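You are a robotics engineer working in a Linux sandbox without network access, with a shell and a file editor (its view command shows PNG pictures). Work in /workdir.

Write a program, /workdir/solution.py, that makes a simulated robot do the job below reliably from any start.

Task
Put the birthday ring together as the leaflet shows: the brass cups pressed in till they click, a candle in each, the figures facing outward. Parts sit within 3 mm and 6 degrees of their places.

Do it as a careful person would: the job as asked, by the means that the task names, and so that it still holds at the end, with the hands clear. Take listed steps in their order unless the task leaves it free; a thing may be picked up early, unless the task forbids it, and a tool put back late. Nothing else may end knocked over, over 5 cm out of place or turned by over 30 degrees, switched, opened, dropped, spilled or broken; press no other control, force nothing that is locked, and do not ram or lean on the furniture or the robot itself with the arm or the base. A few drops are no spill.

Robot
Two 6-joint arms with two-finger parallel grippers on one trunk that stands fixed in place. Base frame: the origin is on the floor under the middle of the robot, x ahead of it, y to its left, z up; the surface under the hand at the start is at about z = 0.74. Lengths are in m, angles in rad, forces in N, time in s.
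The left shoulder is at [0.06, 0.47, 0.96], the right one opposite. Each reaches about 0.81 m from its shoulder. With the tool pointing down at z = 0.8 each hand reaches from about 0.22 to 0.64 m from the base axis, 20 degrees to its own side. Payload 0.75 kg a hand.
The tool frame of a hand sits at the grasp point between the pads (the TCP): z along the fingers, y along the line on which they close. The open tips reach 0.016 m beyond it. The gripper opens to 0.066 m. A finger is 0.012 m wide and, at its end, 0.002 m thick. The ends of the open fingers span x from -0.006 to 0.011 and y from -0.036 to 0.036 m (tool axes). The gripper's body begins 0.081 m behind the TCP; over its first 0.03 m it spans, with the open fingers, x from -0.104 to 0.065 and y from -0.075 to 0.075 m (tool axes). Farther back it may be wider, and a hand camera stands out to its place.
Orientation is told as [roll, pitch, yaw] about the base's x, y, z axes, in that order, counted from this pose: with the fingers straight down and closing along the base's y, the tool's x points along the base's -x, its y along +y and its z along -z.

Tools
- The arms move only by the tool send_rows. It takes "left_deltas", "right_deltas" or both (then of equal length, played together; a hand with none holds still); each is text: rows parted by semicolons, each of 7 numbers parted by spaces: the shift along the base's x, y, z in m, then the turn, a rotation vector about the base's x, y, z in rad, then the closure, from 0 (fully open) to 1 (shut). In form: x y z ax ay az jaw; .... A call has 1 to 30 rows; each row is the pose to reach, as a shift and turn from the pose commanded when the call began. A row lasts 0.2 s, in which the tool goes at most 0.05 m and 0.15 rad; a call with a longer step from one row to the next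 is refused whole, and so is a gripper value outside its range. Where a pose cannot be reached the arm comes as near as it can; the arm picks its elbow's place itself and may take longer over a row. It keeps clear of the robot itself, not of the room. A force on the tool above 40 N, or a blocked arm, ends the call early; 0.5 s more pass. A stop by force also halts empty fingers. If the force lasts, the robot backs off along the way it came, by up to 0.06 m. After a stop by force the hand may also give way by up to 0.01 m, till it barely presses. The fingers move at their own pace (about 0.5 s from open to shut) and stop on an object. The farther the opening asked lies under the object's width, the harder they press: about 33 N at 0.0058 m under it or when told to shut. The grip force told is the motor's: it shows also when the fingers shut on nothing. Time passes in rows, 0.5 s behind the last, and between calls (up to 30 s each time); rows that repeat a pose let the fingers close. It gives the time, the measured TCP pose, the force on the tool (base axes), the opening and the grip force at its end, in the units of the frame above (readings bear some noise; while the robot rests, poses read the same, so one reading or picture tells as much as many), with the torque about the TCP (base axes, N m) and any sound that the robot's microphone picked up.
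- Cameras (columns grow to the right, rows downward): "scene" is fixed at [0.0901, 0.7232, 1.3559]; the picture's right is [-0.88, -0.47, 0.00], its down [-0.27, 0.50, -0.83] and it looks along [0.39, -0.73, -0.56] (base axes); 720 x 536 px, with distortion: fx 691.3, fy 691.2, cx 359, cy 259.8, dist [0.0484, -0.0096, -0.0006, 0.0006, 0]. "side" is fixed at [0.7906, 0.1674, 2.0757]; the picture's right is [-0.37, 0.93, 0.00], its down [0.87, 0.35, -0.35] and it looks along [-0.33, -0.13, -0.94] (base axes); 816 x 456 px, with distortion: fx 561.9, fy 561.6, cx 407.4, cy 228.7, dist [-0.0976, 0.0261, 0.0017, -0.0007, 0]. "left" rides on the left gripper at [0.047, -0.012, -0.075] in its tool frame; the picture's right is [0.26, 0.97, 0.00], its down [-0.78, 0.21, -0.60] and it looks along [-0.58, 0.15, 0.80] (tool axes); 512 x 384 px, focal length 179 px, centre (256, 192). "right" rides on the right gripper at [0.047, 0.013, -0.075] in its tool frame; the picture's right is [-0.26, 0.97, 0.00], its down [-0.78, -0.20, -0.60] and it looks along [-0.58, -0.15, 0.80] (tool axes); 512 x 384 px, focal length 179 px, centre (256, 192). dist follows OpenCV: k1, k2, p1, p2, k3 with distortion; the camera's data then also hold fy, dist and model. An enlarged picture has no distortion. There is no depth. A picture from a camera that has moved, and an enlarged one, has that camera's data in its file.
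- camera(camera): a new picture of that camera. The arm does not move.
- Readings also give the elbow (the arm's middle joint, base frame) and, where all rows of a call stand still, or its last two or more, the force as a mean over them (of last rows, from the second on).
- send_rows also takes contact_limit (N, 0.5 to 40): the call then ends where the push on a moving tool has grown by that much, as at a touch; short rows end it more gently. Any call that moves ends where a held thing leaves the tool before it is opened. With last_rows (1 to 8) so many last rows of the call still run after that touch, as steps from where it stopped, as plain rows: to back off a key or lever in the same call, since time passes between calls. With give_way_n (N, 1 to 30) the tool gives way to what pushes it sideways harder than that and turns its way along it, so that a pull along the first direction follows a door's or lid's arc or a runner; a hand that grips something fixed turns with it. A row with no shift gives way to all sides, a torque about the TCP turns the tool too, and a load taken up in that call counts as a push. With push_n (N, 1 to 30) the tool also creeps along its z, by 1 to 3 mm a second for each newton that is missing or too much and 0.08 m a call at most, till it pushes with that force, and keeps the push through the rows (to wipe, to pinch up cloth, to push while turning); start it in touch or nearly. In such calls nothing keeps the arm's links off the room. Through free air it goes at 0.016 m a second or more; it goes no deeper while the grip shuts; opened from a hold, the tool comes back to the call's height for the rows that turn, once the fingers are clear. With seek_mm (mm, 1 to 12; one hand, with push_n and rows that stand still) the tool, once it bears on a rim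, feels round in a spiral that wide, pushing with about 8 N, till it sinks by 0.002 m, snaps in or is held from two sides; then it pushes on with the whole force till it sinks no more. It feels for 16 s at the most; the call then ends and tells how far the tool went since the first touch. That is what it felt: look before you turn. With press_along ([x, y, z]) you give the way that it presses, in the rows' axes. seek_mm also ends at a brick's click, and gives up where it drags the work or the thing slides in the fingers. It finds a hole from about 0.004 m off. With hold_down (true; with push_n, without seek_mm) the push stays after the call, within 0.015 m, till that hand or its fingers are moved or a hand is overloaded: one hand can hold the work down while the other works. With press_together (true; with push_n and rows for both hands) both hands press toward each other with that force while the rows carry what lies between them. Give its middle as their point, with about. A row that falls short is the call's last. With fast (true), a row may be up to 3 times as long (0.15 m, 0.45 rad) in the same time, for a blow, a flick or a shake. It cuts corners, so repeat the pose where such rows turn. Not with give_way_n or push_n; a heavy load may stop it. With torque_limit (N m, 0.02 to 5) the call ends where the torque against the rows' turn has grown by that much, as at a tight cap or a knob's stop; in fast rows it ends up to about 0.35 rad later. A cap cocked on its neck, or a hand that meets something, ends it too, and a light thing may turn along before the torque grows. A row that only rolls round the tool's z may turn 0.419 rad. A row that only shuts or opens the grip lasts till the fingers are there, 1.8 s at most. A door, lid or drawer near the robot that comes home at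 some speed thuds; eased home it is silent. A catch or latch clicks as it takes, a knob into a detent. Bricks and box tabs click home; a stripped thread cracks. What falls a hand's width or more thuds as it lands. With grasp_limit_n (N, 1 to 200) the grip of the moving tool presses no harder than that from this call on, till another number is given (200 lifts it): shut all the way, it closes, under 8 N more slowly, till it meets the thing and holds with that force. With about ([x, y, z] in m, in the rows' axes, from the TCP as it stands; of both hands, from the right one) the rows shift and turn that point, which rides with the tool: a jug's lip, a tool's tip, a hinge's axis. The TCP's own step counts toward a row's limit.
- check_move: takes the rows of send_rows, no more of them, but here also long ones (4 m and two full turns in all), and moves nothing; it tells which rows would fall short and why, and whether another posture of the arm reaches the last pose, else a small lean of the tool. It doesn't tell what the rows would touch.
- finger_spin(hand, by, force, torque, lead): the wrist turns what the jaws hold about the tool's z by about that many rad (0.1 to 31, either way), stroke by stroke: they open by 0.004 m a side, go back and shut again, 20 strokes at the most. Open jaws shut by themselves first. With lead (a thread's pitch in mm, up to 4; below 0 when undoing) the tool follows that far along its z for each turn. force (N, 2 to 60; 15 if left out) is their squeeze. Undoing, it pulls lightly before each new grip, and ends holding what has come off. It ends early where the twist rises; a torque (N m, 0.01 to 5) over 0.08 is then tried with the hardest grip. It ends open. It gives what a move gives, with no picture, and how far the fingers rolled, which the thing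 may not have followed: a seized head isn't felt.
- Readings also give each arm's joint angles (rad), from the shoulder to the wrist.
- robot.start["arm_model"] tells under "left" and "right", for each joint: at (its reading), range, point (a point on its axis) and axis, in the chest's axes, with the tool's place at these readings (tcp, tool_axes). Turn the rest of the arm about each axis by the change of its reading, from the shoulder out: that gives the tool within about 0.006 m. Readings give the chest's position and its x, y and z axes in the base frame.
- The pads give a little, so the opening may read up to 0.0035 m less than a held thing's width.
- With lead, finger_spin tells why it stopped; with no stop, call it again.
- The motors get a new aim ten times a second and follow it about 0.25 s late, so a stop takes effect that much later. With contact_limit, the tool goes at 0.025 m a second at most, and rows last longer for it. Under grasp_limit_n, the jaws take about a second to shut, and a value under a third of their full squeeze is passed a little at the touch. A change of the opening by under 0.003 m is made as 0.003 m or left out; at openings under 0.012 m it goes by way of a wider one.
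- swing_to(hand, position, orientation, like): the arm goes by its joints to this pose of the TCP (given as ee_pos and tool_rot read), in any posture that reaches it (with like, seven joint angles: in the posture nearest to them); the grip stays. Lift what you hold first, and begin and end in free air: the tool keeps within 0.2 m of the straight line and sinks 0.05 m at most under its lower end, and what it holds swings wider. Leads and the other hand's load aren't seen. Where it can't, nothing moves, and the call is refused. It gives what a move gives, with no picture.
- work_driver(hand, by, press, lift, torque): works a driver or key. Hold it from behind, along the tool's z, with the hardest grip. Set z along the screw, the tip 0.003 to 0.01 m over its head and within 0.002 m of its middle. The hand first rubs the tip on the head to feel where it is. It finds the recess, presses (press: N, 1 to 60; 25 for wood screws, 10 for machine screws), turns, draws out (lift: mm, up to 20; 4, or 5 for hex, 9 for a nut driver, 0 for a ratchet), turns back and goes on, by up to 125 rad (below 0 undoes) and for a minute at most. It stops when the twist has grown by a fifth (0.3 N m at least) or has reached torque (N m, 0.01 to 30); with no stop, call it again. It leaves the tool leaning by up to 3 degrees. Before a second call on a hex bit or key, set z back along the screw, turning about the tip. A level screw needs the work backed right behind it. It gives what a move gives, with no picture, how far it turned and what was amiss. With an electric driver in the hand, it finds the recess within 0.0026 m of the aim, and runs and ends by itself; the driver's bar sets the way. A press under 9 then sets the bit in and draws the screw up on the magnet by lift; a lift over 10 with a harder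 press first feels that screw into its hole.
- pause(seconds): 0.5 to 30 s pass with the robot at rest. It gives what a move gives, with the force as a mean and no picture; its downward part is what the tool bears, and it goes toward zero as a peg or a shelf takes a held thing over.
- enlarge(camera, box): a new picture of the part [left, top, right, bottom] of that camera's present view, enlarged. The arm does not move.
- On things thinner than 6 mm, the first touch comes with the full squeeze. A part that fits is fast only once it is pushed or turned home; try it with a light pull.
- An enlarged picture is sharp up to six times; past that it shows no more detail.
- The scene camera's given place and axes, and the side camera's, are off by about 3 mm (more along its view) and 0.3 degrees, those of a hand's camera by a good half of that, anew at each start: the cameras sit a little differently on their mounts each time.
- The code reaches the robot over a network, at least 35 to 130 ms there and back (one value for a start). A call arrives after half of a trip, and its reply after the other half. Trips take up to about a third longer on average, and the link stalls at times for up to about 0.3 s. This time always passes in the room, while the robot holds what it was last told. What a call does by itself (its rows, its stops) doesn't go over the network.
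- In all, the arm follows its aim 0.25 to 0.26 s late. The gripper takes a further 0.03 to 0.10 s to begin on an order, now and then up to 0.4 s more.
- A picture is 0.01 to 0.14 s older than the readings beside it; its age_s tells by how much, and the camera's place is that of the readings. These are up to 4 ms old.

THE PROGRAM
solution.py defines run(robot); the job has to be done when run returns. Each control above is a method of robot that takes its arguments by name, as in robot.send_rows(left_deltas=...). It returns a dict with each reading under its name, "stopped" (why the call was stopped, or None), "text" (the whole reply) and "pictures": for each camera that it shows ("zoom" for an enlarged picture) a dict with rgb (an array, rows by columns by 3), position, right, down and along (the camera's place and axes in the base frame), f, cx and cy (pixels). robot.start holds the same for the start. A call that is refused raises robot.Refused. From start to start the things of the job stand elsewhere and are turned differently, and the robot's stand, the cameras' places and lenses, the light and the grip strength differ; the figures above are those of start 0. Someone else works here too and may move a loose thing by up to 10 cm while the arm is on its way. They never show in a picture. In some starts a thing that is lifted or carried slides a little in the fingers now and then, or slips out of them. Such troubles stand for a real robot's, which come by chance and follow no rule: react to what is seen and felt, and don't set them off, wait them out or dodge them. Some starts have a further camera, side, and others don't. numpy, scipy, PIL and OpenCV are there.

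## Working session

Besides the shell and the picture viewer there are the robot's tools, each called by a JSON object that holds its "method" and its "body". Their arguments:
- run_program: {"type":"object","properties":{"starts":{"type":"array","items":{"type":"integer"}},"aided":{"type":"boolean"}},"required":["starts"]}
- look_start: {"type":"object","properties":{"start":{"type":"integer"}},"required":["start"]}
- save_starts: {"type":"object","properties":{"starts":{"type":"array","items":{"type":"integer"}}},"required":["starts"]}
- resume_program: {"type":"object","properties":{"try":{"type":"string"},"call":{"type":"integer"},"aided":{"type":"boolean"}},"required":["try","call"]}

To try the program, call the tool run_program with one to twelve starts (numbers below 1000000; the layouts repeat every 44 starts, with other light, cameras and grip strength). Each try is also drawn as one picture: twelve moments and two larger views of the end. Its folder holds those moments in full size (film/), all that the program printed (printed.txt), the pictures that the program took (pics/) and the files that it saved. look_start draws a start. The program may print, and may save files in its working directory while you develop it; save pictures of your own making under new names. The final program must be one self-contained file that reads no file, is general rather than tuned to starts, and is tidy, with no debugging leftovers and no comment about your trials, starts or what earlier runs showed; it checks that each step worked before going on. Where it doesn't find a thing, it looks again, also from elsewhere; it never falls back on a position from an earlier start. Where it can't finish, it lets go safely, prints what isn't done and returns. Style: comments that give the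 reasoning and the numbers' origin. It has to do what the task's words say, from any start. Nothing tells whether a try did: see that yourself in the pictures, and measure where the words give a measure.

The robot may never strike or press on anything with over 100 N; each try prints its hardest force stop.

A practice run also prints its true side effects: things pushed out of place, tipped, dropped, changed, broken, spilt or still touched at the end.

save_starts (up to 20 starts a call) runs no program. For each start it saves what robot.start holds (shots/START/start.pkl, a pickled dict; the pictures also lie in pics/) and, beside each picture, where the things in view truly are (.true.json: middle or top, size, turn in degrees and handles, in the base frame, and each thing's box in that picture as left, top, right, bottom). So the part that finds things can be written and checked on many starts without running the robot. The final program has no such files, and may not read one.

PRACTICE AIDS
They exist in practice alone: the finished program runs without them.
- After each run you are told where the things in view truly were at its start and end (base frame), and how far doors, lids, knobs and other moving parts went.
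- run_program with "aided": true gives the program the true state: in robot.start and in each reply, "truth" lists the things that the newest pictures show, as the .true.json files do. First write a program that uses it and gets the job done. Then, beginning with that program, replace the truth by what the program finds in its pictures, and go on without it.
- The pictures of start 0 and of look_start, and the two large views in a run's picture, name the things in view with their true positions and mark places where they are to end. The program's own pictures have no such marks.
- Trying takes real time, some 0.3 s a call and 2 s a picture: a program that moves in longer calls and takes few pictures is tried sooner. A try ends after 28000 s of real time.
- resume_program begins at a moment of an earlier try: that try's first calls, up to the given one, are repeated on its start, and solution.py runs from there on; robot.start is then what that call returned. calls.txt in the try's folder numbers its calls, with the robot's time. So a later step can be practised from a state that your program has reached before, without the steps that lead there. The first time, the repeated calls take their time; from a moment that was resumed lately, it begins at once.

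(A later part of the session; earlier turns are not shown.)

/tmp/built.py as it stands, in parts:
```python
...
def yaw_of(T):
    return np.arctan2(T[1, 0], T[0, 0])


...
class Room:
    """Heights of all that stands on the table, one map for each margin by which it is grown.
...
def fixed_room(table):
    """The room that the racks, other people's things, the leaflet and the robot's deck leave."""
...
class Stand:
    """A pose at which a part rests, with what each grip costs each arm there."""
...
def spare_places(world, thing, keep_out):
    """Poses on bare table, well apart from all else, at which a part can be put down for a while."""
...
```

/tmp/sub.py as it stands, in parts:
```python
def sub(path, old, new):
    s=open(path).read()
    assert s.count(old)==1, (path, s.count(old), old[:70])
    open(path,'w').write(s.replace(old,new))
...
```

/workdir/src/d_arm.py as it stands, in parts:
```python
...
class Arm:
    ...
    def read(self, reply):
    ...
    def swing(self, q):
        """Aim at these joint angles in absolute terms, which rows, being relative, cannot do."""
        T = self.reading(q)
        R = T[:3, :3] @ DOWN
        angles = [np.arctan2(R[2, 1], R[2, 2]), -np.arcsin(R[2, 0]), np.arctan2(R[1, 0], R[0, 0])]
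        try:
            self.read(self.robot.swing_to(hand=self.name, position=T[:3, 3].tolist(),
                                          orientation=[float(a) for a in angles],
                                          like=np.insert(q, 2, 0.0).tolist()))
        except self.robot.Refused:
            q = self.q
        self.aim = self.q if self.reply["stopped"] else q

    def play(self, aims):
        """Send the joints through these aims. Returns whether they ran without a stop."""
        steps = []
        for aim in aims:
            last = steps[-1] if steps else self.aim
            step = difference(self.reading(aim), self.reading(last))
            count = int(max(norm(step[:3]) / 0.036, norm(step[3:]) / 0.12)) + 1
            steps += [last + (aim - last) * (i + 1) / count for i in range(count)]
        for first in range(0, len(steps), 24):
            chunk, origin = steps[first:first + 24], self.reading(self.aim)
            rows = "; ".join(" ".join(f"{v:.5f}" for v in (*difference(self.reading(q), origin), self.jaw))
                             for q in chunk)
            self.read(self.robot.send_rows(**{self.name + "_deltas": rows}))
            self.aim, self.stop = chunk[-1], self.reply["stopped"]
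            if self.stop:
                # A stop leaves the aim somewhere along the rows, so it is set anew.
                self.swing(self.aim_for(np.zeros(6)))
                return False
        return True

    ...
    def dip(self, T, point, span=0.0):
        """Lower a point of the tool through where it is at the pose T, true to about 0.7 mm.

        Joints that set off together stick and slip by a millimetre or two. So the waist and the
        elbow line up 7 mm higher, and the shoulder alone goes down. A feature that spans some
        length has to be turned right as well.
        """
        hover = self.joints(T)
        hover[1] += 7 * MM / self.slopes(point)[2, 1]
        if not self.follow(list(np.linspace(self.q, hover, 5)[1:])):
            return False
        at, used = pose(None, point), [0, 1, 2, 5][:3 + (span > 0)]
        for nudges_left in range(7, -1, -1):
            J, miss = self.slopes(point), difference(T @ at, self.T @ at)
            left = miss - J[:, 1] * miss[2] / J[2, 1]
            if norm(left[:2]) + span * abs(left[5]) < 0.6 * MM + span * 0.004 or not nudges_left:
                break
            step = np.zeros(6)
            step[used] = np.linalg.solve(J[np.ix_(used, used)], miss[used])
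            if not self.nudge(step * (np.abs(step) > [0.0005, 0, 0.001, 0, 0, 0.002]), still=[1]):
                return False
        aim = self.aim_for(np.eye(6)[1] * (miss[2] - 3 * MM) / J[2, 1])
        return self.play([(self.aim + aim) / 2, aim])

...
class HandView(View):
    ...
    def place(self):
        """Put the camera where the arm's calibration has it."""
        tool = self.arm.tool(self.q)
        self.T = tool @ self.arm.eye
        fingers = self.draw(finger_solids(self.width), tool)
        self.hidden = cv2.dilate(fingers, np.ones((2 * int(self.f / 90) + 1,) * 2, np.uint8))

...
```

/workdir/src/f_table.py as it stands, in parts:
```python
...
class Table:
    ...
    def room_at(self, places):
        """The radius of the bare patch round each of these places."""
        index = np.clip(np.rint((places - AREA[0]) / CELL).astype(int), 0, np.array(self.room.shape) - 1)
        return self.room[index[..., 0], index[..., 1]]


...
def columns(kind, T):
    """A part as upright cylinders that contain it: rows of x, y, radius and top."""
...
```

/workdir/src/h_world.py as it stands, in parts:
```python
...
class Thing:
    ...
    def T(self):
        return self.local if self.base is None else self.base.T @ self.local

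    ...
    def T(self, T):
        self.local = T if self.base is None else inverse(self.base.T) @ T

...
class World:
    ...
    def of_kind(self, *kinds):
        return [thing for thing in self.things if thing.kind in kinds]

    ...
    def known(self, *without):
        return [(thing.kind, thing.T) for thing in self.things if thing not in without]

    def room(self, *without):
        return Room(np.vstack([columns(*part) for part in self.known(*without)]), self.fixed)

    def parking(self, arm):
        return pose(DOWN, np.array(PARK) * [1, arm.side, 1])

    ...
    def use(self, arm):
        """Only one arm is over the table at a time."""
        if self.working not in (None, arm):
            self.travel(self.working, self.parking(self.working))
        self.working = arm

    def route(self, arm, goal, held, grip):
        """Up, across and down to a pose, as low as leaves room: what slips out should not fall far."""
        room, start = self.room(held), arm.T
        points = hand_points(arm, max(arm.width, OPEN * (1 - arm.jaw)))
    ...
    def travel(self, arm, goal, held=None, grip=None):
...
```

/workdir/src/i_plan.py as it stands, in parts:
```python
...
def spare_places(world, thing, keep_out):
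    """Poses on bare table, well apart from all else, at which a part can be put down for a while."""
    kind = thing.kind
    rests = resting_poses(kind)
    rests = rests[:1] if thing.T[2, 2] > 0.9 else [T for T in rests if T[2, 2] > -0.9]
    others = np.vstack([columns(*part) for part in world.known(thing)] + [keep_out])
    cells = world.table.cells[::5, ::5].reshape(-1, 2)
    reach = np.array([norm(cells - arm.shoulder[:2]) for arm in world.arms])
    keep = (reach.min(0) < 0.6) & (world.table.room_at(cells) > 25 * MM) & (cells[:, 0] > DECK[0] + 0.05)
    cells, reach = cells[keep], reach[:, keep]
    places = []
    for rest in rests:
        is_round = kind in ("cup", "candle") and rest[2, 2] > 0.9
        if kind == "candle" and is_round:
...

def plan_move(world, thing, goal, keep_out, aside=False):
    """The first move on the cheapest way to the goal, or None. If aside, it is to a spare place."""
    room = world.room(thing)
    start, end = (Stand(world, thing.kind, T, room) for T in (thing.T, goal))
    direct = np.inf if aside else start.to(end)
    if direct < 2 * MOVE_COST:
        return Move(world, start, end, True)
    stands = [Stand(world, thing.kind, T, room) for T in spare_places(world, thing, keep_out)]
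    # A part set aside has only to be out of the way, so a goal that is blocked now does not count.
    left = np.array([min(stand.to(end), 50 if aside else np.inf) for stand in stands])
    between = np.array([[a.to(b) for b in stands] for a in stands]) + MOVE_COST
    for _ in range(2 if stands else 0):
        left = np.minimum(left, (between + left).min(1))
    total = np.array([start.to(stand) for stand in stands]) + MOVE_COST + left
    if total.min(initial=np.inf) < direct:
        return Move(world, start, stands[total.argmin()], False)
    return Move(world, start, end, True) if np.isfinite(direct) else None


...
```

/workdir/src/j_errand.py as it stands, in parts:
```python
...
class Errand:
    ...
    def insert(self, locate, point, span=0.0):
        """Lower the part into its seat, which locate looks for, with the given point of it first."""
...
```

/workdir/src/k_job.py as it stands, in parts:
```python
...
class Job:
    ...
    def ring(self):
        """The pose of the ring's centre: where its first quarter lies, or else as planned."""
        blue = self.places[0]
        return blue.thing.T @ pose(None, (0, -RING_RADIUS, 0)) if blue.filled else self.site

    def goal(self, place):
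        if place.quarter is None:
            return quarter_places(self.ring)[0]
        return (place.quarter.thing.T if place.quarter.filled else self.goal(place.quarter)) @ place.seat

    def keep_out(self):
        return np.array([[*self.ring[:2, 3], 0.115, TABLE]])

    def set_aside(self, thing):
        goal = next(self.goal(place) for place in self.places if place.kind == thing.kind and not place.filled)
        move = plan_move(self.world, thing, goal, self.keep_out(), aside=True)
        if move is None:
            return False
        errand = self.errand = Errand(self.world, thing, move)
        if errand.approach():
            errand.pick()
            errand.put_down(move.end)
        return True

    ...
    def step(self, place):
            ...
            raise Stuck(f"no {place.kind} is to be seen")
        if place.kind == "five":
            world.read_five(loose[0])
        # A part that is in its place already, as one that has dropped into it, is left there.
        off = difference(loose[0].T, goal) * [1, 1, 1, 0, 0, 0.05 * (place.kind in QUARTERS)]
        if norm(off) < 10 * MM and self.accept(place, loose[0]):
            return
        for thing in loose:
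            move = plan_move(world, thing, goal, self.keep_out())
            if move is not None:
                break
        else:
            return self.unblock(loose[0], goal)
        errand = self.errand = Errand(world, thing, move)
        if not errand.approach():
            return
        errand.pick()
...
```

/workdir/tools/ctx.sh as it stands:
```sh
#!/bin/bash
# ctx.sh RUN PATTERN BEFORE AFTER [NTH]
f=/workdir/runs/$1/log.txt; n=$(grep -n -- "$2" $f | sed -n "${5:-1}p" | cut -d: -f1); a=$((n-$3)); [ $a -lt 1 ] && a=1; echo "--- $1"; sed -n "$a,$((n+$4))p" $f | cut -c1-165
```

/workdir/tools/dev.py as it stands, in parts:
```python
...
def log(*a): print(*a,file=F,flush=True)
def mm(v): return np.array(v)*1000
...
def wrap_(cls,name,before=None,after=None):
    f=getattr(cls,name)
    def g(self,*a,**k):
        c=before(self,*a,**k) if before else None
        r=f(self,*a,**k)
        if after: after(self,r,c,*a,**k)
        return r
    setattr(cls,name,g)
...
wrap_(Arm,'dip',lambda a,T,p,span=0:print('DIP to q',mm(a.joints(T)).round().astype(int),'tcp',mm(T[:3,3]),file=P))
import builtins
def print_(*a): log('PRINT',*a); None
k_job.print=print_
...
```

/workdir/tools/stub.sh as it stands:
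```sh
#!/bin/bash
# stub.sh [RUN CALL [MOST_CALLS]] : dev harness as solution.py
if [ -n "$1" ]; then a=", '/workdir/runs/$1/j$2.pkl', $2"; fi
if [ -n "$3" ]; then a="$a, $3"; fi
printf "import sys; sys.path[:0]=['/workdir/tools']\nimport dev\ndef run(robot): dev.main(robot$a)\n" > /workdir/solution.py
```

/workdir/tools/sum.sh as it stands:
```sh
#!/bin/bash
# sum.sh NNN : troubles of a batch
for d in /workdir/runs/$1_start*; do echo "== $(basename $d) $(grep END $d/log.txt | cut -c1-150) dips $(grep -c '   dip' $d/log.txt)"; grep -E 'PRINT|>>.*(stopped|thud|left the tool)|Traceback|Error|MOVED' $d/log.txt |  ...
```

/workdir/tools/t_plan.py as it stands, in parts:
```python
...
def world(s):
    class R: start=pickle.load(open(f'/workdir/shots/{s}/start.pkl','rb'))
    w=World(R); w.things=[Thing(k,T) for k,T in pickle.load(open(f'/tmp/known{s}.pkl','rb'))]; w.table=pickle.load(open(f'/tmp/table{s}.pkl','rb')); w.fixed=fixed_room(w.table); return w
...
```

```bash
cd /workdir && cat tools/sub.py && python3 - <<'E'
import sys; sys.path.insert(0,'tools')
from sub import *
sub('src/d_arm.py','''        try:
            self.read(self.robot.swing_to(hand=self.name, position=T[:3, 3].tolist(),
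                                          orientation=[float(a) for a in angles],
                                          like=np.insert(q, 2, 0.0).tolist()))
        except self.robot.Refused:
            q = self.q
        self.aim = self.q if self.reply["stopped"] else q
''','''        with contextlib.suppress(self.robot.Refused):
            self.read(self.robot.swing_to(hand=self.name, position=T[:3, 3].tolist(),
                                          orientation=[float(a) for a in angles],
                                          like=np.insert(q, 2, 0.0).tolist()))
            self.aim = self.q if self.reply["stopped"] else q
''')
sub('src/d_arm.py','''                # A stop leaves the aim somewhere along the rows, so it is set anew.
                self.swing(''','''                # A stop leaves the aim near where the arm has got to; it is set anew.
                self.aim = self.q
                self.swing(''')
sub('src/d_arm.py','0, 0, 0.002]), still=[1]):','0, 0, 0.002]), still=[1, 3, 4]):')
sub('src/h_world.py','''            self.travel(self.working, self.parking(self.working))
        self.working = arm
''','''            self.travel(self.working, self.parking(self.working))
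        self.working = arm
        if arm is not None:
            # The robot may have reset the arm's aim unasked, and rows would carry that error along.
            arm.swing(arm.aim)
''')
sub('tools/dev.py','import builtins\n',"""def swing1(a,r,c,q):
    if c[1] and np.abs(a.q-c[0]).max()>0.004: log('   DRIFT',ROBOT[0].n,a.name,mm(a.q-c[0]))
wrap_(Arm,'swing',lambda a,q:(a.q,q is a.aim),swing1)
import builtins
""")
sub('tools/sum.sh','|MOVED','|MOVED|DRIFT')
E
tools/stub.sh
```

```text
def sub(path, old, new):
    s=open(path).read()
    assert s.count(old)==1, (path, s.count(old), old[:70])
    open(path,'w').write(s.replace(old,new))
def between(path, start, end, new):
    s=open(path).read()
    assert s.count(start)==1, (path, s.count(start), start[:70])
    a=s.index(start); b=s.index(end,a+1) if end else len(s)
    open(path,'w').write(s[:a]+new+s[b:])
```

{"method": "run_program", "body": {"starts": [7,8,9,11], "aided": true}}

```text
start 7: the program ran to its end; ended at 841 s after 563 calls; force stops 0; side effects: none; picture: runs/035_start7/film.png
truly, at the start (base frame, m): ring quarter middle [0.536, -0.005, 0.749], turned 82.0 degrees; ring quarter middle [0.594, 0.185, 0.749], turned -99.0 degrees; ring quarter middle [0.361, 0.167, 0.749], turned -82.0 degrees; ring quarter middle [0.474, 0.174, 0.749], turned -93.0 degrees; birthday candle middle [0.632, -0.198, 0.785], turned 178.0 degrees; birthday candle middle [0.63, -0.237, 0.785], turned 178.0 degrees; birthday candle middle [0.629, -0.276, 0.785], turned 178.0 degrees; birthday candle middle [0.627, -0.315, 0.785], turned 178.0 degrees; birthday candle middle [0.626, -0.354, 0.785], turned 178.0 degrees; heart figure middle [0.568, -0.305, 0.764], turned 121.0 degrees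; flower figure middle [0.545, -0.135, 0.768], turned 15.0 degrees; five figure middle [0.442, -0.27, 0.771], turned -47.0 degrees; brass candle cup middle [0.387, -0.055, 0.752], turned -79.0 degrees; brass candle cup middle [0.341, -0.209, 0.752], turned 79.0 degrees; brass candle cup middle [0.39, -0.268, 0.752], turned 9.0 degrees; brass candle cup middle [0.4, 0.046, 0.752], turned -15.0 degrees
truly, at the end (base frame, m): ring quarter middle [0.409, -0.161, 0.749], turned -180.0 degrees; ring quarter middle [0.483, -0.087, 0.749], turned -91.0 degrees; ring quarter middle [0.41, -0.014, 0.749], turned 1.0 degrees; ring quarter middle [0.335, -0.088, 0.749], turned 90.0 degrees; birthday candle middle [0.377, -0.164, 0.798], turned 7.0 degrees; birthday candle middle [0.485, -0.119, 0.798], turned -97.0 degrees; birthday candle middle [0.486, -0.056, 0.798], turned -147.0 degrees; birthday candle middle [0.378, -0.012, 0.798], turned -83.0 degrees; birthday candle middle [0.333, -0.057, 0.798], turned -147.0 degrees; heart figure middle [0.333, -0.119, 0.771], turned 112.0 degrees; flower figure middle [0.44, -0.164, 0.775], turned -157.0 degrees; five figure middle [0.441, -0.011, 0.778], turned 159.0 degrees; brass candle cup middle [0.378, -0.012, 0.761], turned -174.0 degrees; brass candle cup middle [0.377, -0.164, 0.761], turned 59.0 degrees; brass candle cup middle [0.485, -0.119, 0.761], turned 36.0 degrees; brass candle cup middle [0.486, -0.056, 0.761], turned -9.0 degrees
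undone 0

start 8: the program ran to its end; ended at 873 s after 586 calls; force stops 0; side effects: none; picture: runs/035_start8/film.png
truly, at the start (base frame, m): ring quarter middle [0.488, 0.204, 0.749], turned 93.0 degrees; ring quarter middle [0.545, 0.389, 0.749], turned 4.0 degrees; ring quarter middle [0.343, 0.243, 0.749], turned 179.0 degrees; ring quarter middle [0.308, 0.136, 0.749], turned -160.0 degrees; birthday candle middle [0.525, -0.054, 0.785], turned 180.0 degrees; birthday candle middle [0.525, -0.093, 0.785], turned 180.0 degrees; birthday candle middle [0.525, -0.132, 0.785], turned 180.0 degrees; birthday candle middle [0.525, -0.171, 0.785], turned 180.0 degrees; birthday candle middle [0.525, -0.21, 0.785], turned 180.0 degrees; heart figure middle [0.544, 0.013, 0.764], turned 6.0 degrees; flower figure middle [0.352, -0.103, 0.768], turned -29.0 degrees; five figure middle [0.224, -0.071, 0.771], turned 142.0 degrees; brass candle cup middle [0.453, 0.075, 0.752], turned 171.0 degrees; brass candle cup middle [0.31, -0.015, 0.752], turned 157.0 degrees; brass candle cup middle [0.674, -0.18, 0.752], turned -32.0 degrees; brass candle cup middle [0.37, 0.024, 0.752], turned 85.0 degrees
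truly, at the end (base frame, m): ring quarter middle [0.245, 0.082, 0.749], turned 62.0 degrees; ring quarter middle [0.277, -0.017, 0.749], turned 153.0 degrees; ring quarter middle [0.377, 0.014, 0.749], turned -118.0 degrees; ring quarter middle [0.346, 0.113, 0.749], turned -27.0 degrees; birthday candle middle [0.258, 0.111, 0.798], turned 162.0 degrees; birthday candle middle [0.247, -0.005, 0.798], turned 177.0 degrees; birthday candle middle [0.303, -0.034, 0.798], turned 173.0 degrees; birthday candle middle [0.395, 0.041, 0.798], turned 142.0 degrees; birthday candle middle [0.375, 0.101, 0.798], turned 157.0 degrees; heart figure middle [0.319, 0.129, 0.771], turned -5.0 degrees; flower figure middle [0.228, 0.055, 0.775], turned -97.0 degrees; five figure middle [0.364, -0.015, 0.778], turned 39.0 degrees; brass candle cup middle [0.304, -0.034, 0.761], turned 153.0 degrees; brass candle cup middle [0.258, 0.111, 0.761], turned 137.0 degrees; brass candle cup middle [0.375, 0.1, 0.761], turned 19.0 degrees; brass candle cup middle [0.394, 0.04, 0.761], turned 103.0 degrees
undone 0

start 9: the program ran to its end; ended at 897 s after 574 calls; force stops 0; side effects: none; picture: runs/035_start9/film.png
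truly, at the start (base frame, m): ring quarter middle [0.469, -0.008, 0.749], turned -79.0 degrees; ring quarter middle [0.471, 0.202, 0.749], turned 100.0 degrees; ring quarter middle [0.311, 0.176, 0.749], turned -173.0 degrees; ring quarter middle [0.329, 0.025, 0.749], turned 172.0 degrees; birthday candle middle [0.515, -0.153, 0.785], turned 180.0 degrees; birthday candle middle [0.515, -0.192, 0.785], turned 180.0 degrees; birthday candle middle [0.514, -0.231, 0.785], turned 180.0 degrees; birthday candle middle [0.514, -0.27, 0.785], turned 180.0 degrees; birthday candle middle [0.514, -0.309, 0.785], turned 180.0 degrees; heart figure middle [0.324, -0.302, 0.764], turned -12.0 degrees; flower figure middle [0.318, -0.068, 0.768], turned 75.0 degrees; five figure middle [0.328, -0.249, 0.771], turned -169.0 degrees; brass candle cup middle [0.229, -0.267, 0.752], turned -141.0 degrees; brass candle cup middle [0.42, -0.361, 0.752], turned 17.0 degrees; brass candle cup middle [0.344, -0.193, 0.752], turned 0.0 degrees; brass candle cup middle [0.716, -0.271, 0.752], turned -49.0 degrees
truly, at the end (base frame, m): ring quarter middle [0.395, -0.047, 0.749], turned -119.0 degrees; ring quarter middle [0.365, 0.053, 0.749], turned -28.0 degrees; ring quarter middle [0.265, 0.024, 0.749], turned 61.0 degrees; ring quarter middle [0.295, -0.076, 0.749], turned 152.0 degrees; birthday candle middle [0.382, -0.075, 0.798], turned 142.0 degrees; birthday candle middle [0.394, 0.041, 0.798], turned -68.0 degrees; birthday candle middle [0.339, 0.07, 0.798], turned -39.0 degrees; birthday candle middle [0.248, -0.002, 0.798], turned 160.0 degrees; birthday candle middle [0.266, -0.063, 0.798], turned -124.0 degrees; heart figure middle [0.322, -0.093, 0.771],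 turned -6.0 degrees; flower figure middle [0.413, -0.02, 0.775], turned 83.0 degrees; five figure middle [0.278, 0.053, 0.778], turned -141.0 degrees; brass candle cup middle [0.339, 0.071, 0.761], turned 30.0 degrees; brass candle cup middle [0.248, -0.003, 0.761], turned 162.0 degrees; brass candle cup middle [0.382, -0.076, 0.761], turned -36.0 degrees; brass candle cup middle [0.266, -0.063, 0.761], turned 84.0 degrees
undone 0

start 11: the program ran to its end; ended at 1460 s after 791 calls; force stops 0; side effects: none; picture: runs/035_start11/film.png
truly, at the start (base frame, m): ring quarter middle [0.46, -0.073, 0.749], turned -10.0 degrees; ring quarter middle [0.502, 0.21, 0.749], turned -75.0 degrees; ring quarter middle [0.273, 0.176, 0.749], turned -74.0 degrees; ring quarter middle [0.374, 0.106, 0.749], turned -91.0 degrees; birthday candle middle [0.525, -0.204, 0.785], turned 180.0 degrees; birthday candle middle [0.525, -0.243, 0.785], turned 180.0 degrees; birthday candle middle [0.525, -0.282, 0.785], turned 180.0 degrees; birthday candle middle [0.525, -0.321, 0.785], turned 180.0 degrees; birthday candle middle [0.525, -0.36, 0.785], turned 180.0 degrees; heart figure middle [0.467, -0.332, 0.764], turned 97.0 degrees; flower figure middle [0.307, -0.124, 0.768], turned -14.0 degrees; five figure middle [0.233, -0.195, 0.771], turned -76.0 degrees; brass candle cup middle [0.369, -0.22, 0.752], turned 5.0 degrees; brass candle cup middle [0.298, -0.176, 0.752], turned -177.0 degrees; brass candle cup middle [0.472, -0.243, 0.752], turned -43.0 degrees; brass candle cup middle [0.452, -0.148, 0.752], turned -88.0 degrees
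truly, at the end (base frame, m): ring quarter middle [0.285, -0.005, 0.749], turned 90.0 degrees; ring quarter middle [0.502, 0.21, 0.749], turned -75.0 degrees; ring quarter middle [0.273, 0.176, 0.749], turned -74.0 degrees; ring quarter middle [0.374, 0.106, 0.749], turned -91.0 degrees; birthday candle middle [0.283, 0.026, 0.798], turned 154.0 degrees; birthday candle middle [0.525, -0.243, 0.785], turned 180.0 degrees; birthday candle middle [0.525, -0.282, 0.785], turned 180.0 degrees; birthday candle middle [0.525, -0.321, 0.785], turned 180.0 degrees; birthday candle middle [0.525, -0.36, 0.785], turned 180.0 degrees; heart figure middle [0.467, -0.332, 0.764], turned 97.0 degrees; flower figure middle [0.283, -0.037, 0.775], turned 113.0 degrees; five figure middle [0.233, -0.195, 0.771], turned -76.0 degrees; brass candle cup middle [0.369, -0.22, 0.752], turned 5.0 degrees; brass candle cup middle [0.283, 0.026, 0.761], turned -169.0 degrees; brass candle cup middle [0.472, -0.243, 0.752], turned -43.0 degrees; brass candle cup middle [0.452, -0.148, 0.752], turned -88.0 degrees
undone 13
```

```bash
cd /workdir; tools/sum.sh 035 16; sed -n 1,60p runs/035_start11/log.txt | cut -c1-220
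```

```text
== 035_start11 END 791 t 1460.1 cpu 267 ['the green quarter', 'the yellow quarter', 'the red quarter', 'a cup in the green quarter', 'a cup in the green quarter', 'a dips 5
      1    DRIFT 65 right [ -6.8 -12.9   4.2   6.    8.2  -6.4]
     10  no hand can bring the green quarter to its place.
      1    DRIFT 703 right [ -3.2 -14.5   8.3   2.8   3.9  -2. ]
      1    DRIFT 728 left [ -7.  -10.3   6.    5.2   5.9  -1.3]
      1    DRIFT 746 right [ -4.  -10.1   7.7   0.1   4.5   2.9]
      1    DRIFT 767 right [-0.5 -0.  -4.3  0.   3.4 -0.5]
== 035_start7 END 563 t 841.3 cpu 40 [] dips 23
      1    DRIFT 65 right [ -5.8 -14.2   9.1   4.1   5.8  -3.5]
      1    DRIFT 118 left [ -6.3 -17.    8.9   5.7   3.6  -4.9]
      1    DRIFT 142 right [ -2.  -12.2  10.3  -3.    1.1  -2.2]
      1    DRIFT 148 left [-2.5 -6.8  6.2 -1.9  3.8  2.3]
      1    DRIFT 194 right [ -2.3 -10.4   4.2  -0.8   6.2  -5.3]
      1    DRIFT 263 right [ 0.4 -0.6 -2.8 -2.1  7.4  1.1]
      1    DRIFT 270 right [-0.3 -1.1 -4.   0.   5.  -0.3]
      1    DRIFT 393 right [-0.1 -6.8  1.1 -0.3 -1.8  0.5]
      1    DRIFT 415 right [ 1.3 -1.2 -1.2 -5.7 -0.7  4.8]
      1    DRIFT 463 right [-0.2 -4.3 -0.1 -0.2  0.4 -0.1]
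      1    DRIFT 492 right [ 1.1  7.9  0.7 -4.7 -4.2  7.3]
== 035_start8 END 586 t 872.8 cpu 45 [] dips 24
      1    DRIFT 65 left [-1.  -6.3  4.5  1.4  6.7  1.1]
      1    DRIFT 176 left [ 0.5 -7.8 -0.2 -0.   0.2  0.8]
      1    DRIFT 241 right [ -6.9 -16.9   7.5   6.8   5.8  -4.4]
      1    DRIFT 277 left [-5.6 -8.8  3.9 -2.8  7.1  0.6]
      1    DRIFT 300 right [ 49.4 -20.8 -62.4  -0.4  30.1  53.9]
      1    DRIFT 309 left [-5.4 -6.7  8.5  0.2  1.1  0.7]
      1    DRIFT 332 left [ 0.3  0.1 -4.  -0.3  1.9  0.5]
      1    DRIFT 345 right [ -4.5 -12.4   6.    2.1   6.3  -2.5]
      1    DRIFT 369 left [-6.2 -7.9  5.1  2.1  3.8 -1.7]
      1    DRIFT 379 right [-1.6 -6.6  5.9 -1.8  4.7 -1.8]
      1    DRIFT 489 right [ 0.4  0.4 -7.  -0.9  5.1 -0.5]
      1    DRIFT 492 right [ 1.9  5.1  1.9 -1.9 -5.2  4.1]
      1    DRIFT 518 right [ 0.4 -1.6 -7.9 -0.4  7.6  0. ]
      1    DRIFT 554 left [ -2.5 -13.5   6.8  -3.1   4.8   2.5]
== 035_start9 END 574 t 897.2 cpu 42 [] dips 23
      1    DRIFT 65 left [-4.1 -6.9  5.9  4.4  5.6 -3.7]
      1    DRIFT 84 right [ -2.5 -17.3   8.5   2.8   5.6  -2.2]
      1    DRIFT 118 left [ -6.9  -9.2 -10.9   1.    7.8  -5.1]
      1    DRIFT 187 right [ -6.9 -18.1   8.1   2.9   3.9  -4.8]
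      1    DRIFT 262 left [ -6.2 -14.9  10.9   0.8   2.8  -5.2]
      1    DRIFT 274 right [-3.2 -7.6  5.3 -1.7  6.3 -3.3]
      1    DRIFT 299 left [ -3.6 -10.2   9.2  -0.7   5.2   1.1]
      1    DRIFT 309 right [ 0.2 -5.   3.1 -4.   6.3  6. ]
      1    DRIFT 336 right [ -0.4 -24.1 -15.8  -2.2  10.8  -1.5]
      1    DRIFT 341 right [  0.2   5.7 -10.    1.   -3.5   0.4]
      1    DRIFT 393 right [-0.  -1.7 -4.6  0.3  3.3 -0.2]
      1    DRIFT 417 right [-0.4 -0.2 -6.8  0.2  7.  -0.7]
      1    DRIFT 444 right [  0.    0.3 -12.2  -0.2   4.6  -1.2]
      1    DRIFT 493 right [ 0.5 -5.7 -0.1 -1.3  0.6  1.1]
      1    DRIFT 521 right [-0.7  1.2 -4.3  0.2  3.1 -1. ]
   find blue 18 [99 98 0.460,-0.063] [56 27 0.515,-0.100]
   find green 18 [99 99 0.508,0.213] [58 29 0.499,0.149]
   find yellow 18 [93 98 0.280,0.180] [48 13 0.291,0.111]
   find red 18 [100 99 0.381,0.107] [57 28 0.351,0.045]
   find five 18 [99 70 0.232,-0.193]
   find flower 18 [98 87 0.305,-0.122] [48 20 0.469,0.420 L]
   find heart 18 [99 88 0.465,-0.329]
   find cup 18 [98 99 0.450,-0.146] [96 96 0.360,-0.379] [99 93 0.470,-0.241] [98 91 0.367,-0.218] [94 91 0.296,-0.174] [98 37 0.514,0.354 L]
   find candle 18 [99 83 0.523,-0.241] [99 79 0.524,-0.202] [99 78 0.523,-0.282] [99 75 0.523,-0.320] [98 73 0.524,-0.360] [53 49 0.514,-0.312]
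SURVEY blue 0.460,-0.063 y-10; green 0.508,0.213 y-74; yellow 0.280,0.180 y-74; red 0.381,0.107 y-91; five 0.232,-0.193 y103; flower 0.305,-0.122 y165; heart 0.465,-0.329 y98; cup 0.450,-0.146; cup 0.360,-0.379; cup 0.47
STEP call 64 t 97 the blue quarter ring [356.  -4.] 90
  pick blue right lean -8 w 44.0 final True [459.6 -62.6] -> [274.  -4.] elbow 1.02 1.47 
   DRIFT 65 right [ -6.8 -12.9   4.2   6.    8.2  -6.4]
   fit o1 blue 0.97/321 [-0.3  0.8 -0.   0.   0.2 -6.1]
   fit o2 blue 0.96/319 [  0.2   0.3   0.2   3.4   1.2 -17.8]
  picked w 44.8 held off [-0.5  0.3 -0.3 -0.7  1.9 18.1]
   fit o3 blue 0.92/317 [-0.1 -0.   0.1  1.1  4.8  0. ]
   sink 2 calls, to seat 2.7 went [ 0.3  0.7 -3.5  4.  -2.   0.5] F [-4.0, -7.8, 15.2]
   fit o4 blue 0.97/323 [-0.1 -0.1 -0.  -0.1 -0.1  4.2]
STEP call 81 t 148 the green quarter ring [356.7  -3.4] 90
PRINT Looking again, since no hand can bring the green quarter to its place.
   find blue 18 [99 86 0.275,-0.004] [53 25 0.305,0.061]
   find green 18 [99 84 0.509,0.215] [55 23 0.499,0.148]
   find yellow 18 [79 97 0.280,0.180]
   find red 18 [99 98 0.381,0.108] [57 28 0.346,0.042]
   find five 18 [99 73 0.231,-0.192]
   find flower 18 [98 95 0.305,-0.122] [45 25 0.458,0.419 L]
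   find heart 18 [99 64 0.466,-0.330] [50 14 0.503,-0.360 L]
   find cup 18 [96 95 0.367,-0.218] [96 93 0.360,-0.379] [95 88 0.296,-0.174] [98 75 0.471,-0.242] [96 72 0.451,-0.146] [99 53 0.497,0.352 L]
   find candle 18 [99 84 0.524,-0.356] [100 74 0.524,-0.281] [99 67 0.523,-0.240] [99 65 0.523,-0.203] [98 60 0.524,-0.321] [68 36 0.516,-0.272]
SURVEY green 0.509,0.215 y-74; yellow 0.280,0.180 y-74; red 0.381,0.108 y-91; five 0.231,-0.192 y103; flower 0.305,-0.122 y-14; heart 0.466,-0.330 y97; cup 0.367,-0.218; cup 0.360,-0.379; cup 0.296,-0.174; cup 0.471,-0.2
STEP call 144 t 250 the green quarter ring [356.9  -3.1] 90
PRINT Looking again, since no hand can bring the green quarter to its place.
   find blue 18 [99 96 0.275,-0.004] [57 37 0.299,0.056]
   find green 18 [99 97 0.508,0.213] [58 31 0.500,0.150]
   find yellow 18 [84 92 0.280,0.180] [46 14 0.277,0.105]
   find red 18 [99 97 0.381,0.108] [54 27 0.345,0.041]
   find five 18 [99 75 0.232,-0.193] [49 22 0.235,-0.185 L]
   find flower 18 [99 90 0.306,-0.122] [46 27 0.513,0.336]
   find heart 18 [99 78 0.465,-0.329] [56 24 0.506,-0.354 L]
   find cup 18 [98 84 0.471,-0.241] [89 88 0.297,-0.174] [98 79 0.360,-0.379] [99 78 0.367,-0.218] [92 76 0.451,-0.146] [99 47 0.503,0.363 L]
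   find candle 18 [99 97 0.524,-0.280] [99 96 0.523,-0.241] [99 86 0.522,-0.356] [99 83 0.523,-0.202] [99 81 0.523,-0.318] [63 34 0.498,0.483]
SURVEY green 0.508,0.213 y-74; yellow 0.280,0.180 y-74; red 0.381,0.108 y-91; five 0.232,-0.193 y103; flower 0.306,-0.122 y-14; heart 0.465,-0.329 y97; cup 0.471,-0.241; cup 0.297,-0.174; cup 0.360,-0.379; cup 0.367,-0.2
STEP call 206 t 369 the green quarter ring [357.   -3.5] 90
PRINT Looking again, since no hand can bring the green quarter to its place.
   find blue 18 [100 98 0.275,-0.004] [53 25 0.305,0.060]
   find green 18 [99 96 0.508,0.214] [58 34 0.500,0.151]
   find yellow 18 [93 95 0.281,0.180] [50 14 0.276,0.105]
   find red 18 [100 98 0.381,0.108] [56 29 0.346,0.042]
   find five 18 [99 76 0.232,-0.193]
   find flower 18 [96 93 0.306,-0.122] [48 27 0.498,0.388 L]
   find heart 18 [99 89 0.465,-0.329] [49 19 0.505,-0.349 L]
   find cup 18 [98 99 0.451,-0.146] [96 97 0.360,-0.379] [98 93 0.367,-0.218] [99 89 0.470,-0.241] [94 88 0.296,-0.174] [99 53 0.497,0.350 L]
   find candle 18 [98 86 0.522,-0.201] [99 83 0.523,-0.241] [99 73 0.522,-0.280] [99 70 0.523,-0.319] [99 64 0.523,-0.357] [75 38 0.531,-0.326]
SURVEY green 0.508,0.214 y-74; yellow 0.281,0.180 y-74; red 0.381,0.108 y-91; five 0.232,-0.193 y103; flower 0.306,-0.122 y166; heart 0.465,-0.329 y98; cup 0.451,-0.146; cup 0.360,-0.379; cup 0.367,-0.218; cup 0.470,-0.2
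STEP call 268 t 486 the green quarter ring [356.9  -3.5] 90
PRINT Looking again, since no hand can bring the green quarter to its place.
   find blue 18 [99 89 0.275,-0.004] [53 20 0.305,0.061]
   find green 18 [99 83 0.509,0.215] [58 28 0.501,0.151]
   find yellow 18 [84 94 0.280,0.180] [47 17 0.285,0.111]
```

```bash
cd /workdir && cat > tools/ld.py <<'E'
import sys,pickle; sys.path[:0]=['/workdir/src','/workdir/tools']
from k_job import *
np.set_printoptions(precision=3,suppress=True,linewidth=200)
def load(run,call):
    job=pickle.load(open(f'/workdir/runs/{run}/j{call}.pkl','rb')); job.world.fixed=fixed_room(job.world.table); return job
def plan_picture(job,path,extra=()):
    w=job.world; m=w.room().maps[0]; img=np.clip((m-TABLE)/0.12,0,1); img=(255*(1-img)*(m>0)*0.7+255*(m==0)).astype(np.uint8); img=cv2.cvtColor(img,cv2.COLOR_GRAY2BGR)
    px=lambda p:tuple(int(v) for v in np.rint((np.array(p[:2])-Room.ORIGIN)/Room.PIXEL)[::-1])
    cells=w.table.cells.reshape(-1,2)
    for c in cells[w.table.room_at(cells)>0]:
        x,y=px(c); img[y,x]=(0,200,0)
    cv2.circle(img,px(job.ring[:2,3]),int(.104/Room.PIXEL),(255,0,0),1)
    for kind,T in extra:
        for c in columns(kind,T): cv2.circle(img,px(c),1,(0,0,255),-1)
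    cv2.imwrite(path,img[::-1,::-1][100:560,100:900])
E
cat > /tmp/t.py <<'E'
import sys; sys.path.insert(0,'/workdir/tools')
from ld import *
job=load('035_start11',81); w=job.world; g=w.of_kind('green')[0]; goal=job.goal(job.places[1]); room=w.room(g)
s,e=Stand(w,'green',g.T,room),Stand(w,'green',goal,room)
print(s.costs.min(1),e.costs.min(1),s.to(e))
sp=spare_places(w,g,job.keep_out()); print(len(sp))
for T in sp:
    a=Stand(w,'green',T,room); print(T[:2,3],round(yaw_of(T)/DEG),a.costs.min(1),round(s.to(a),1),round(a.to(e),1))
plan_picture(job,'/tmp/p.png',[('green',T) for T in sp[:8]])
E
rm -f /tmp/p.png; python3 /tmp/t.py; cat src/f_table.py
```

```text
[  inf 0.295] [0.438   inf] inf
24
[0.5  0.17] 0 [  inf 0.279] 0.6 inf
[0.395 0.26 ] 0 [  inf 0.275] 0.6 inf
[0.47  0.245] 0 [  inf 0.454] 0.9 inf
[0.5  0.17] 45 [  inf 0.396] 0.7 inf
[0.545 0.23 ] 45 [  inf 0.387] 0.7 inf
[0.455 0.23 ] 45 [  inf 0.385] 0.7 inf
[0.485 0.17 ] 90 [  inf 0.318] 0.9 inf
[0.5   0.095] 90 [  inf 0.754] 1.7 inf
[0.545 0.215] 90 [  inf 0.456] 1.0 inf
[0.485 0.14 ] 135 [  inf 0.258] 0.9 inf
[0.44  0.215] 135 [  inf 0.254] 0.9 inf
[0.53 0.2 ] 135 [  inf 0.306] 1.0 inf
[0.5  0.17] 180 [  inf 0.279] 1.0 inf
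[0.44 0.23] 180 [  inf 0.276] 0.9 inf
[0.545 0.23 ] 180 [  inf 0.303] 1.0 inf
[0.515 0.185] -135 [  inf 0.388] 0.8 inf
[0.395 0.26 ] -135 [  inf 0.388] 0.8 inf
[0.575 0.23 ] -135 [  inf 0.661] 1.5 inf
[0.515 0.185] -90 [  inf 0.326] 0.6 inf
[0.53 0.11] -90 [  inf 0.831] 1.7 inf
[0.455 0.23 ] -90 [  inf 0.328] 0.6 inf
[0.5   0.155] -45 [  inf 0.288] 0.6 inf
[0.44 0.23] -45 [  inf 0.255] 0.5 inf
[0.545 0.215] -45 [  inf 0.344] 0.7 inf
from e_finding import *


# ---------------------------------------------------------------- what else is on the table

LEAFLET_SIZE = np.array([420, 305]) * MM     # A3 on a stand that leans back by 30 degrees
LEAFLET_AXES = rot_y(30 * DEG) @ np.array([[0, 0, -1], [-1, 0, 0], [0, 1, 0.0]])
# Patches of plain colour in its drawings: mm right of its middle and up from the table.
LEAFLET_SPOTS = {"blue": [(-178, 222), (-153, 232), (-130, 230), (88, 76), (101, 78)],
                 "green": [(-81, 228), (-74, 208), (71, 48), (76, 35), (-135, 45)],
                 "yellow": [(45, 206), (75, 211), (88, 25), (112, 28), (-100, 23)],
                 "red": [(175, 240), (181, 222), (124, 58), (118, 70), (-70, 52)]}


def find_leaflet(views):
    """The leaflet's pose (x right, y up its face, z out of it), or None if no view shows it."""
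    def match(places):
        score = 0.0
        for colour, spots in LEAFLET_SPOTS.items():
            x, y, z = (np.array(spots) * MM @ LEAFLET_AXES[:, :2].T).T
            c, s = np.cos(places[:, 2:]), np.sin(places[:, 2:])
            points = np.stack([places[:, :1] + c * x - s * y, places[:, 1:2] + s * x + c * y,
                               TABLE + z + 0 * c], -1)
            seen = [seen_at(view, points, view.likeness(colour), view.hidden) for view in views]
            score += (sum(like * weight for like, weight in seen)
                      / (sum(weight for _, weight in seen) + 0.02)).mean(1)
        return score / len(LEAFLET_SPOTS)

    place, span = np.array([0.65, 0.0, 0.0]), np.array([0.15, 0.3, 12 * DEG])
    for steps in (np.array([8 * MM, 8 * MM, 4 * DEG]), np.array([2 * MM, 2 * MM, 0.7 * DEG])):
        axes = [np.arange(-reach, reach + step / 2, step) for reach, step in zip(span, steps)]
        places = place + np.stack(np.meshgrid(*axes), -1).reshape(-1, 3)
        score = match(places)
        place, span = places[score > 0.95 * score.max()].mean(0), 1.5 * steps
    return flat(*place) @ pose(LEAFLET_AXES) if score.max() > 0.4 else None


def bareness(view):
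    """How much each pixel looks like the bare table: pale, and not much darker than in a shadow."""
    light = view.rgb.mean(2)
    pale = np.clip((0.20 - np.hypot(*chroma(view.rgb))) / 0.08, 0, 1)
    usual = np.percentile(light[(pale > 0.5) & (view.hidden == 0)], 70) if pale.any() else 255
    return (pale * np.clip((light / usual - 0.22) / 0.1, 0, 1)).astype(np.float32)


class Table:
    """Where the table top is bare, and how high the racks and other people's things stand on it."""

    def __init__(self, views, parts):
        self.leaflet = find_leaflet(views)
        points = grid_points(AREA, TABLE + LAYERS[0])
        self.cells = points[..., :2]
        total, weights, clear = 0.01, 0.01, []
        for view in views:
            known = np.zeros_like(view.hidden)
            for kind, T in parts:
                known |= cv2.dilate(view.draw(SOLIDS[kind], T), np.ones((7, 7), np.uint8))
            bare = bareness(view)
            clear.append(cv2.erode(np.max([bare, view.likeness("wood"), known], 0), np.ones((5, 5))))
            bare, weight = seen_at(view, points, bare, view.hidden | known)
            total, weights = total + bare * np.sqrt(weight), weights + np.sqrt(weight)
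        covered = total / weights < 0.6

        # The floor shows along the map's near border; thin dark lines, like the joint to the
        # next table, must not tie other things to it.
        solid = ndimage.binary_opening(np.pad(covered, 2, "edge"), np.ones((4, 4)))[2:-2, 2:-2]
        labels, _ = ndimage.label(solid)
        floor = np.isin(labels, labels[0][labels[0] > 0])
        behind = np.zeros_like(floor)
        if self.leaflet is not None:
            behind = leaflet_distance(self.leaflet, points) < 3 * MM
        rim = ndimage.binary_dilation(floor, iterations=5)     # it lies in the robot's shadow
        taken = ndimage.binary_opening(covered & ~rim & ~behind, np.ones((3, 3)))

        # The wooden racks are boards 20 mm thick. Above that, the space over a taken cell is
        # empty from where one view sees the table, a board or a known part through it.
        steps = np.arange(22, 200, 4) * MM
        stacks = points[taken][:, None] * [1, 1, 0] + np.outer(TABLE + steps, UP)
        empty = np.zeros(stacks.shape[:2], bool)
        for view, image in zip(views, clear):
            bare, weight = seen_at(view, stacks, image, view.hidden)
            empty |= (bare > 0.7) & (weight > 0)
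        empty[:, -1] = True
        self.heights = np.zeros(taken.shape)
        self.heights[taken] = steps[empty.argmax(1)]

        under_parts = np.zeros_like(covered)
        for kind, T in parts:
            for x, y, radius, _ in columns(kind, T):
                under_parts |= norm(self.cells - [x, y]) < radius + 12 * MM
        self.bare = ((weights > 0.06) | under_parts) & ~taken & ~floor & ~behind
        self.room = ndimage.distance_transform_edt(np.pad(self.bare, 1))[1:-1, 1:-1] * CELL
        tops = ndimage.maximum_filter(self.heights, 2, origin=-1)[::2, ::2]
        self.columns = np.c_[self.cells[::2, ::2][tops > 0] + CELL / 2,
                             np.full((tops > 0).sum(), CELL), TABLE + tops[tops > 0]]

    def room_at(self, places):
        """The radius of the bare patch round each of these places."""
        index = np.clip(np.rint((places - AREA[0]) / CELL).astype(int), 0, np.array(self.room.shape) - 1)
        return self.room[index[..., 0], index[..., 1]]


def leaflet_distance(leaflet, points):
    """Distance from the leaflet and from the space behind it that its stand takes up."""
    u, v, out = np.moveaxis(apply(inverse(leaflet), points), -1, 0)
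    beyond = np.maximum([np.abs(u) - LEAFLET_SIZE[0] / 2, v - LEAFLET_SIZE[1], out], 0)
    return np.sqrt((beyond ** 2).sum(0))


def columns(kind, T):
    """A part as upright cylinders that contain it: rows of x, y, radius and top."""
    if kind in QUARTERS:
        angle = np.linspace(-42, 42, 13) * DEG
        spine = np.vstack([np.c_[r * np.sin(angle), r * np.cos(angle) - 82, 0 * angle + 18]
                           for r in (69, 82, 95)] + [[64.3, -30.4, 18]])
        return np.insert(apply(T, spine * MM), 2, 9.5 * MM, axis=1)
    if kind in FIGURES and T[2, 2] > 0.9:
        half, top = corners(kind).max(0)[::2]
        spine = apply(T, [(x, 0, top) for x in np.linspace(-1, 1, 5) * (half - 5 * MM)] + [(0, 0, 17 * MM)])
        return np.insert(spine, 2, [7 * MM] * 5 + [11 * MM], axis=1)
    if abs(T[2, 2]) > 0.9:
        radius, top = corners(kind).max(0)[::2]
        ends = apply(T, np.outer([0, 0.5, 1], UP * top))
        return np.c_[ends[:, :2], [radius] * 3, np.maximum(ends[:, 2], ends[[0, 0, 2], 2])]
    # A lying part is covered by thin columns over its corners and its core.
    points = apply(T, np.vstack([corners(kind), CORES[kind]]))
    cells = np.unique(np.rint(points[:, :2] / (5 * MM)), axis=0) * 5 * MM
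    return np.c_[cells, np.tile([6 * MM if kind == "candle" else 4 * MM, points[:, 2].max()], (len(cells), 1))]
```

View /tmp/p.png

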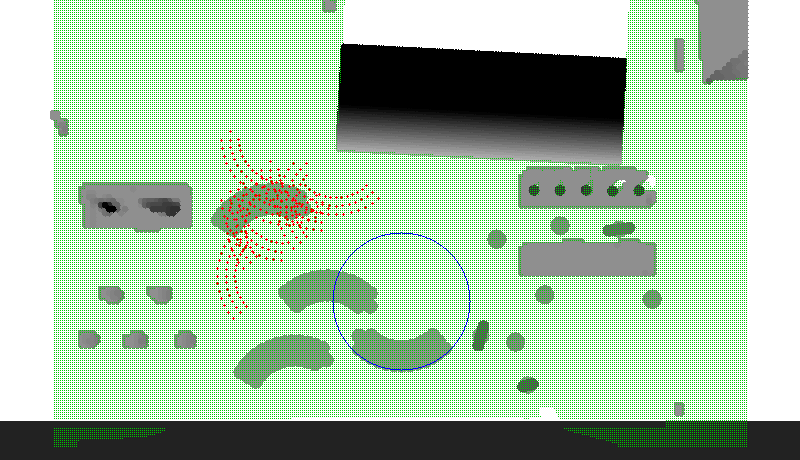

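```bash
cd /workdir && python3 - <<'E'
import sys; sys.path.insert(0,'tools')
from sub import *
sub('src/i_plan.py','''def plan_move(world, thing, goal, keep_out, aside=False):
    """The first move on the cheapest way to the goal, or None. If aside, it is to a spare place."""
''','''def plan_move(world, thing, goal, keep_out=None):
    """The first move on the cheapest way to the goal, or None. With a cylinder to keep out of, the
    move is to a spare place outside it."""
    aside = keep_out is not None
''')
sub('src/i_plan.py','''world.known(thing)] + [keep_out])''','''world.known(thing)] + [keep_out] * (keep_out is not None))''')
sub('src/k_job.py','''    def keep_out(self):
        return np.array([[*self.ring[:2, 3], 0.115, TABLE]])

''','')
sub('src/k_job.py','plan_move(self.world, thing, goal, self.keep_out(), aside=True)','plan_move(self.world, thing, goal, keep_out=[*self.ring[:2, 3], 0.115, TABLE])')
sub('src/k_job.py','plan_move(world, thing, goal, self.keep_out())','plan_move(world, thing, goal)')
E
sed -i 's/job.keep_out()/None/' /tmp/t.py; python3 /tmp/t.py | head -14; tools/ctx.sh 035_start8 'DRIFT 300' 14 3; grep -E '^(29[0-9]|30[0-3]) ' runs/035_start8/plays.txt | cut -c1-170
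```

```text
[  inf 0.295] [0.438   inf] inf
24
[ 0.425 -0.025] 0 [0.539 2.07 ] 4.0 1.4
[0.5  0.17] 0 [  inf 0.279] 0.6 inf
[0.47  0.035] 0 [2.677 1.199] 2.2 7.0
[ 0.395 -0.04 ] 45 [0.333 3.238] 7.4 1.3
[0.44 0.02] 45 [1.095 2.731] 4.4 2.4
[0.485 0.11 ] 45 [3.982 0.906] 1.2 inf
[ 0.38  -0.055] 90 [0.282 1.181] 3.5 1.5
[ 0.44 -0.01] 90 [1.028 1.329] 3.6 1.8
[0.47  0.065] 90 [4.327 0.696] 1.5 15.6
[ 0.44  -0.055] 135 [1.137 1.214] 4.0 2.0
[0.485 0.14 ] 135 [  inf 0.258] 0.9 inf
[0.47  0.035] 135 [  inf 0.595] 1.7 inf
--- 035_start8
    >> 274 send_rows heard: snap
STEP call 274 t 419 a cup in the green quarter ring [309.1  44.4] 62
  pick cup left lean -8 w 25.0 final True [451.6  73.5] -> [297.6 -39.7] elbow 1.20 1.17 
   DRIFT 277 left [-5.6 -8.8  3.9 -2.8  7.1  0.6]
   fit o49 cup 0.94/173 [ 0.3  1.3 -0.  -0.2 -0.1 -8.7]
   fit o50 cup 0.94/157 [  0.4  -0.1  -0.3 -12.  -11.2   0. ]
  picked w 23.7 held off [  0.2   0.2   0.6  -0.5 -16.4   0.1]
   fit o51 green 0.97/118 [ 0.5 -1.6 -0.   0.1  0.2 23.1]
   fit o52 cup 0.93/155 [ 0.  -0.  -0.2  7.3  1.3  0.1]
   dip 3 calls [-0.3 -0.  -2.1 -0.8  2.5 -5.4] F [0.4, 0.2, 4.8]
   sink 2 calls, to seat 6.9 went [ 0.1  0.  -7.6  1.6  1.1  1.4] F [-7.6, 13.6, 12.2]
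   fit o53 green 1.00/89 [-1.2  0.7 -0.   0.   0.   3.4] cup 0.94/123 [ 0.2 -0.6  0.1 -7.4 -8.8 -2.7]
  misfit a cup in the green quarter 1.3 mm 1.3 deg
STEP call 297 t 453 a cup in the green quarter ring [308.5  43.6] 62
   DRIFT 300 right [ 49.4 -20.8 -62.4  -0.4  30.1  53.9]
   fit o54 green 0.97/238 [-1.4 -1.8  0.   0.  -0.   6.2]
   dip 3 calls [-0.5 -0.5 -2.2  0.4 -0.7  2.5] F [-3.8, -6.2, 3.9]
    >> 306 send_rows heard: snap
290 l nudge 1 q [1105  836 1141   78 1030  -55] aim-q [  3 -28  -8  -1  -4   1] tcp [299.5 -44.1 795.3] F [-1.8, 3.4, -1.5] w 23.7
291 l dip 2 q [1105  850 1141   78 1029  -55] aim-q [ 0 -5 -6  1  1  0] tcp [298.8 -42.3 787.5] F [0.4, 0.2, 4.8] w 23.7
292 l sink 2 q [1104  862 1145   78 1018  -54] aim-q [ 1 -4 -7  1 -6 -2] tcp [298.5 -41.2 780.1] F [-5.0, 9.6, 5.0] w 23.7
293 l sink 2 q [1104  864 1141   78 1017  -54] aim-q [  0   5   0   1 -15  -1] tcp [298.9 -42.3 779.9] F [-7.6, 13.6, 12.2] w 23.7
294 l relax 1 q [1104  863 1140   78 1021  -53] aim-q [  0 -26  -6   1  -5  -1] tcp [298.6 -41.8 780.4] F [0.4, -3.7, -0.7] w 23.7
295 l set_jaw 1 q [1105  863 1141   78 1020  -53] aim-q [  0 -26  -6   1  -4  -1] tcp [298.6 -42.  780.5] F [-0.2, -1.5, -0.6] w 38.699999999999996
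296 l follow 5 q [1104  832 1119   79 1081  -53] aim-q [  0 -55  -1  -1  -6   0] tcp [298.4 -42.  803.1] F [-0.4, 1.2, -8.5] w 38.699999999999996
299 l follow 27 q [  53 -422 1907   62 1666   76] aim-q [ -4 -25   9  -1  -1   3] tcp [ 290.2  449.6 1082.6] F [10.3, -2.1, 4.4] w 38.699999999999996
301 r follow 23 q [1077  658 1435  -22 1018   72] aim-q [  4  -4 -10  -2  -8   1] tcp [298.2 -40.1 808.7] F [-7.0, -14.8, 1.0] w 18.1
303 r follow 5 q [1080  668 1453  -25  979   71] aim-q [  3  -7   6   3 -12  -6] tcp [297.6 -39.6 799.8] F [2.1, 4.0, 5.5] w 18.1
```

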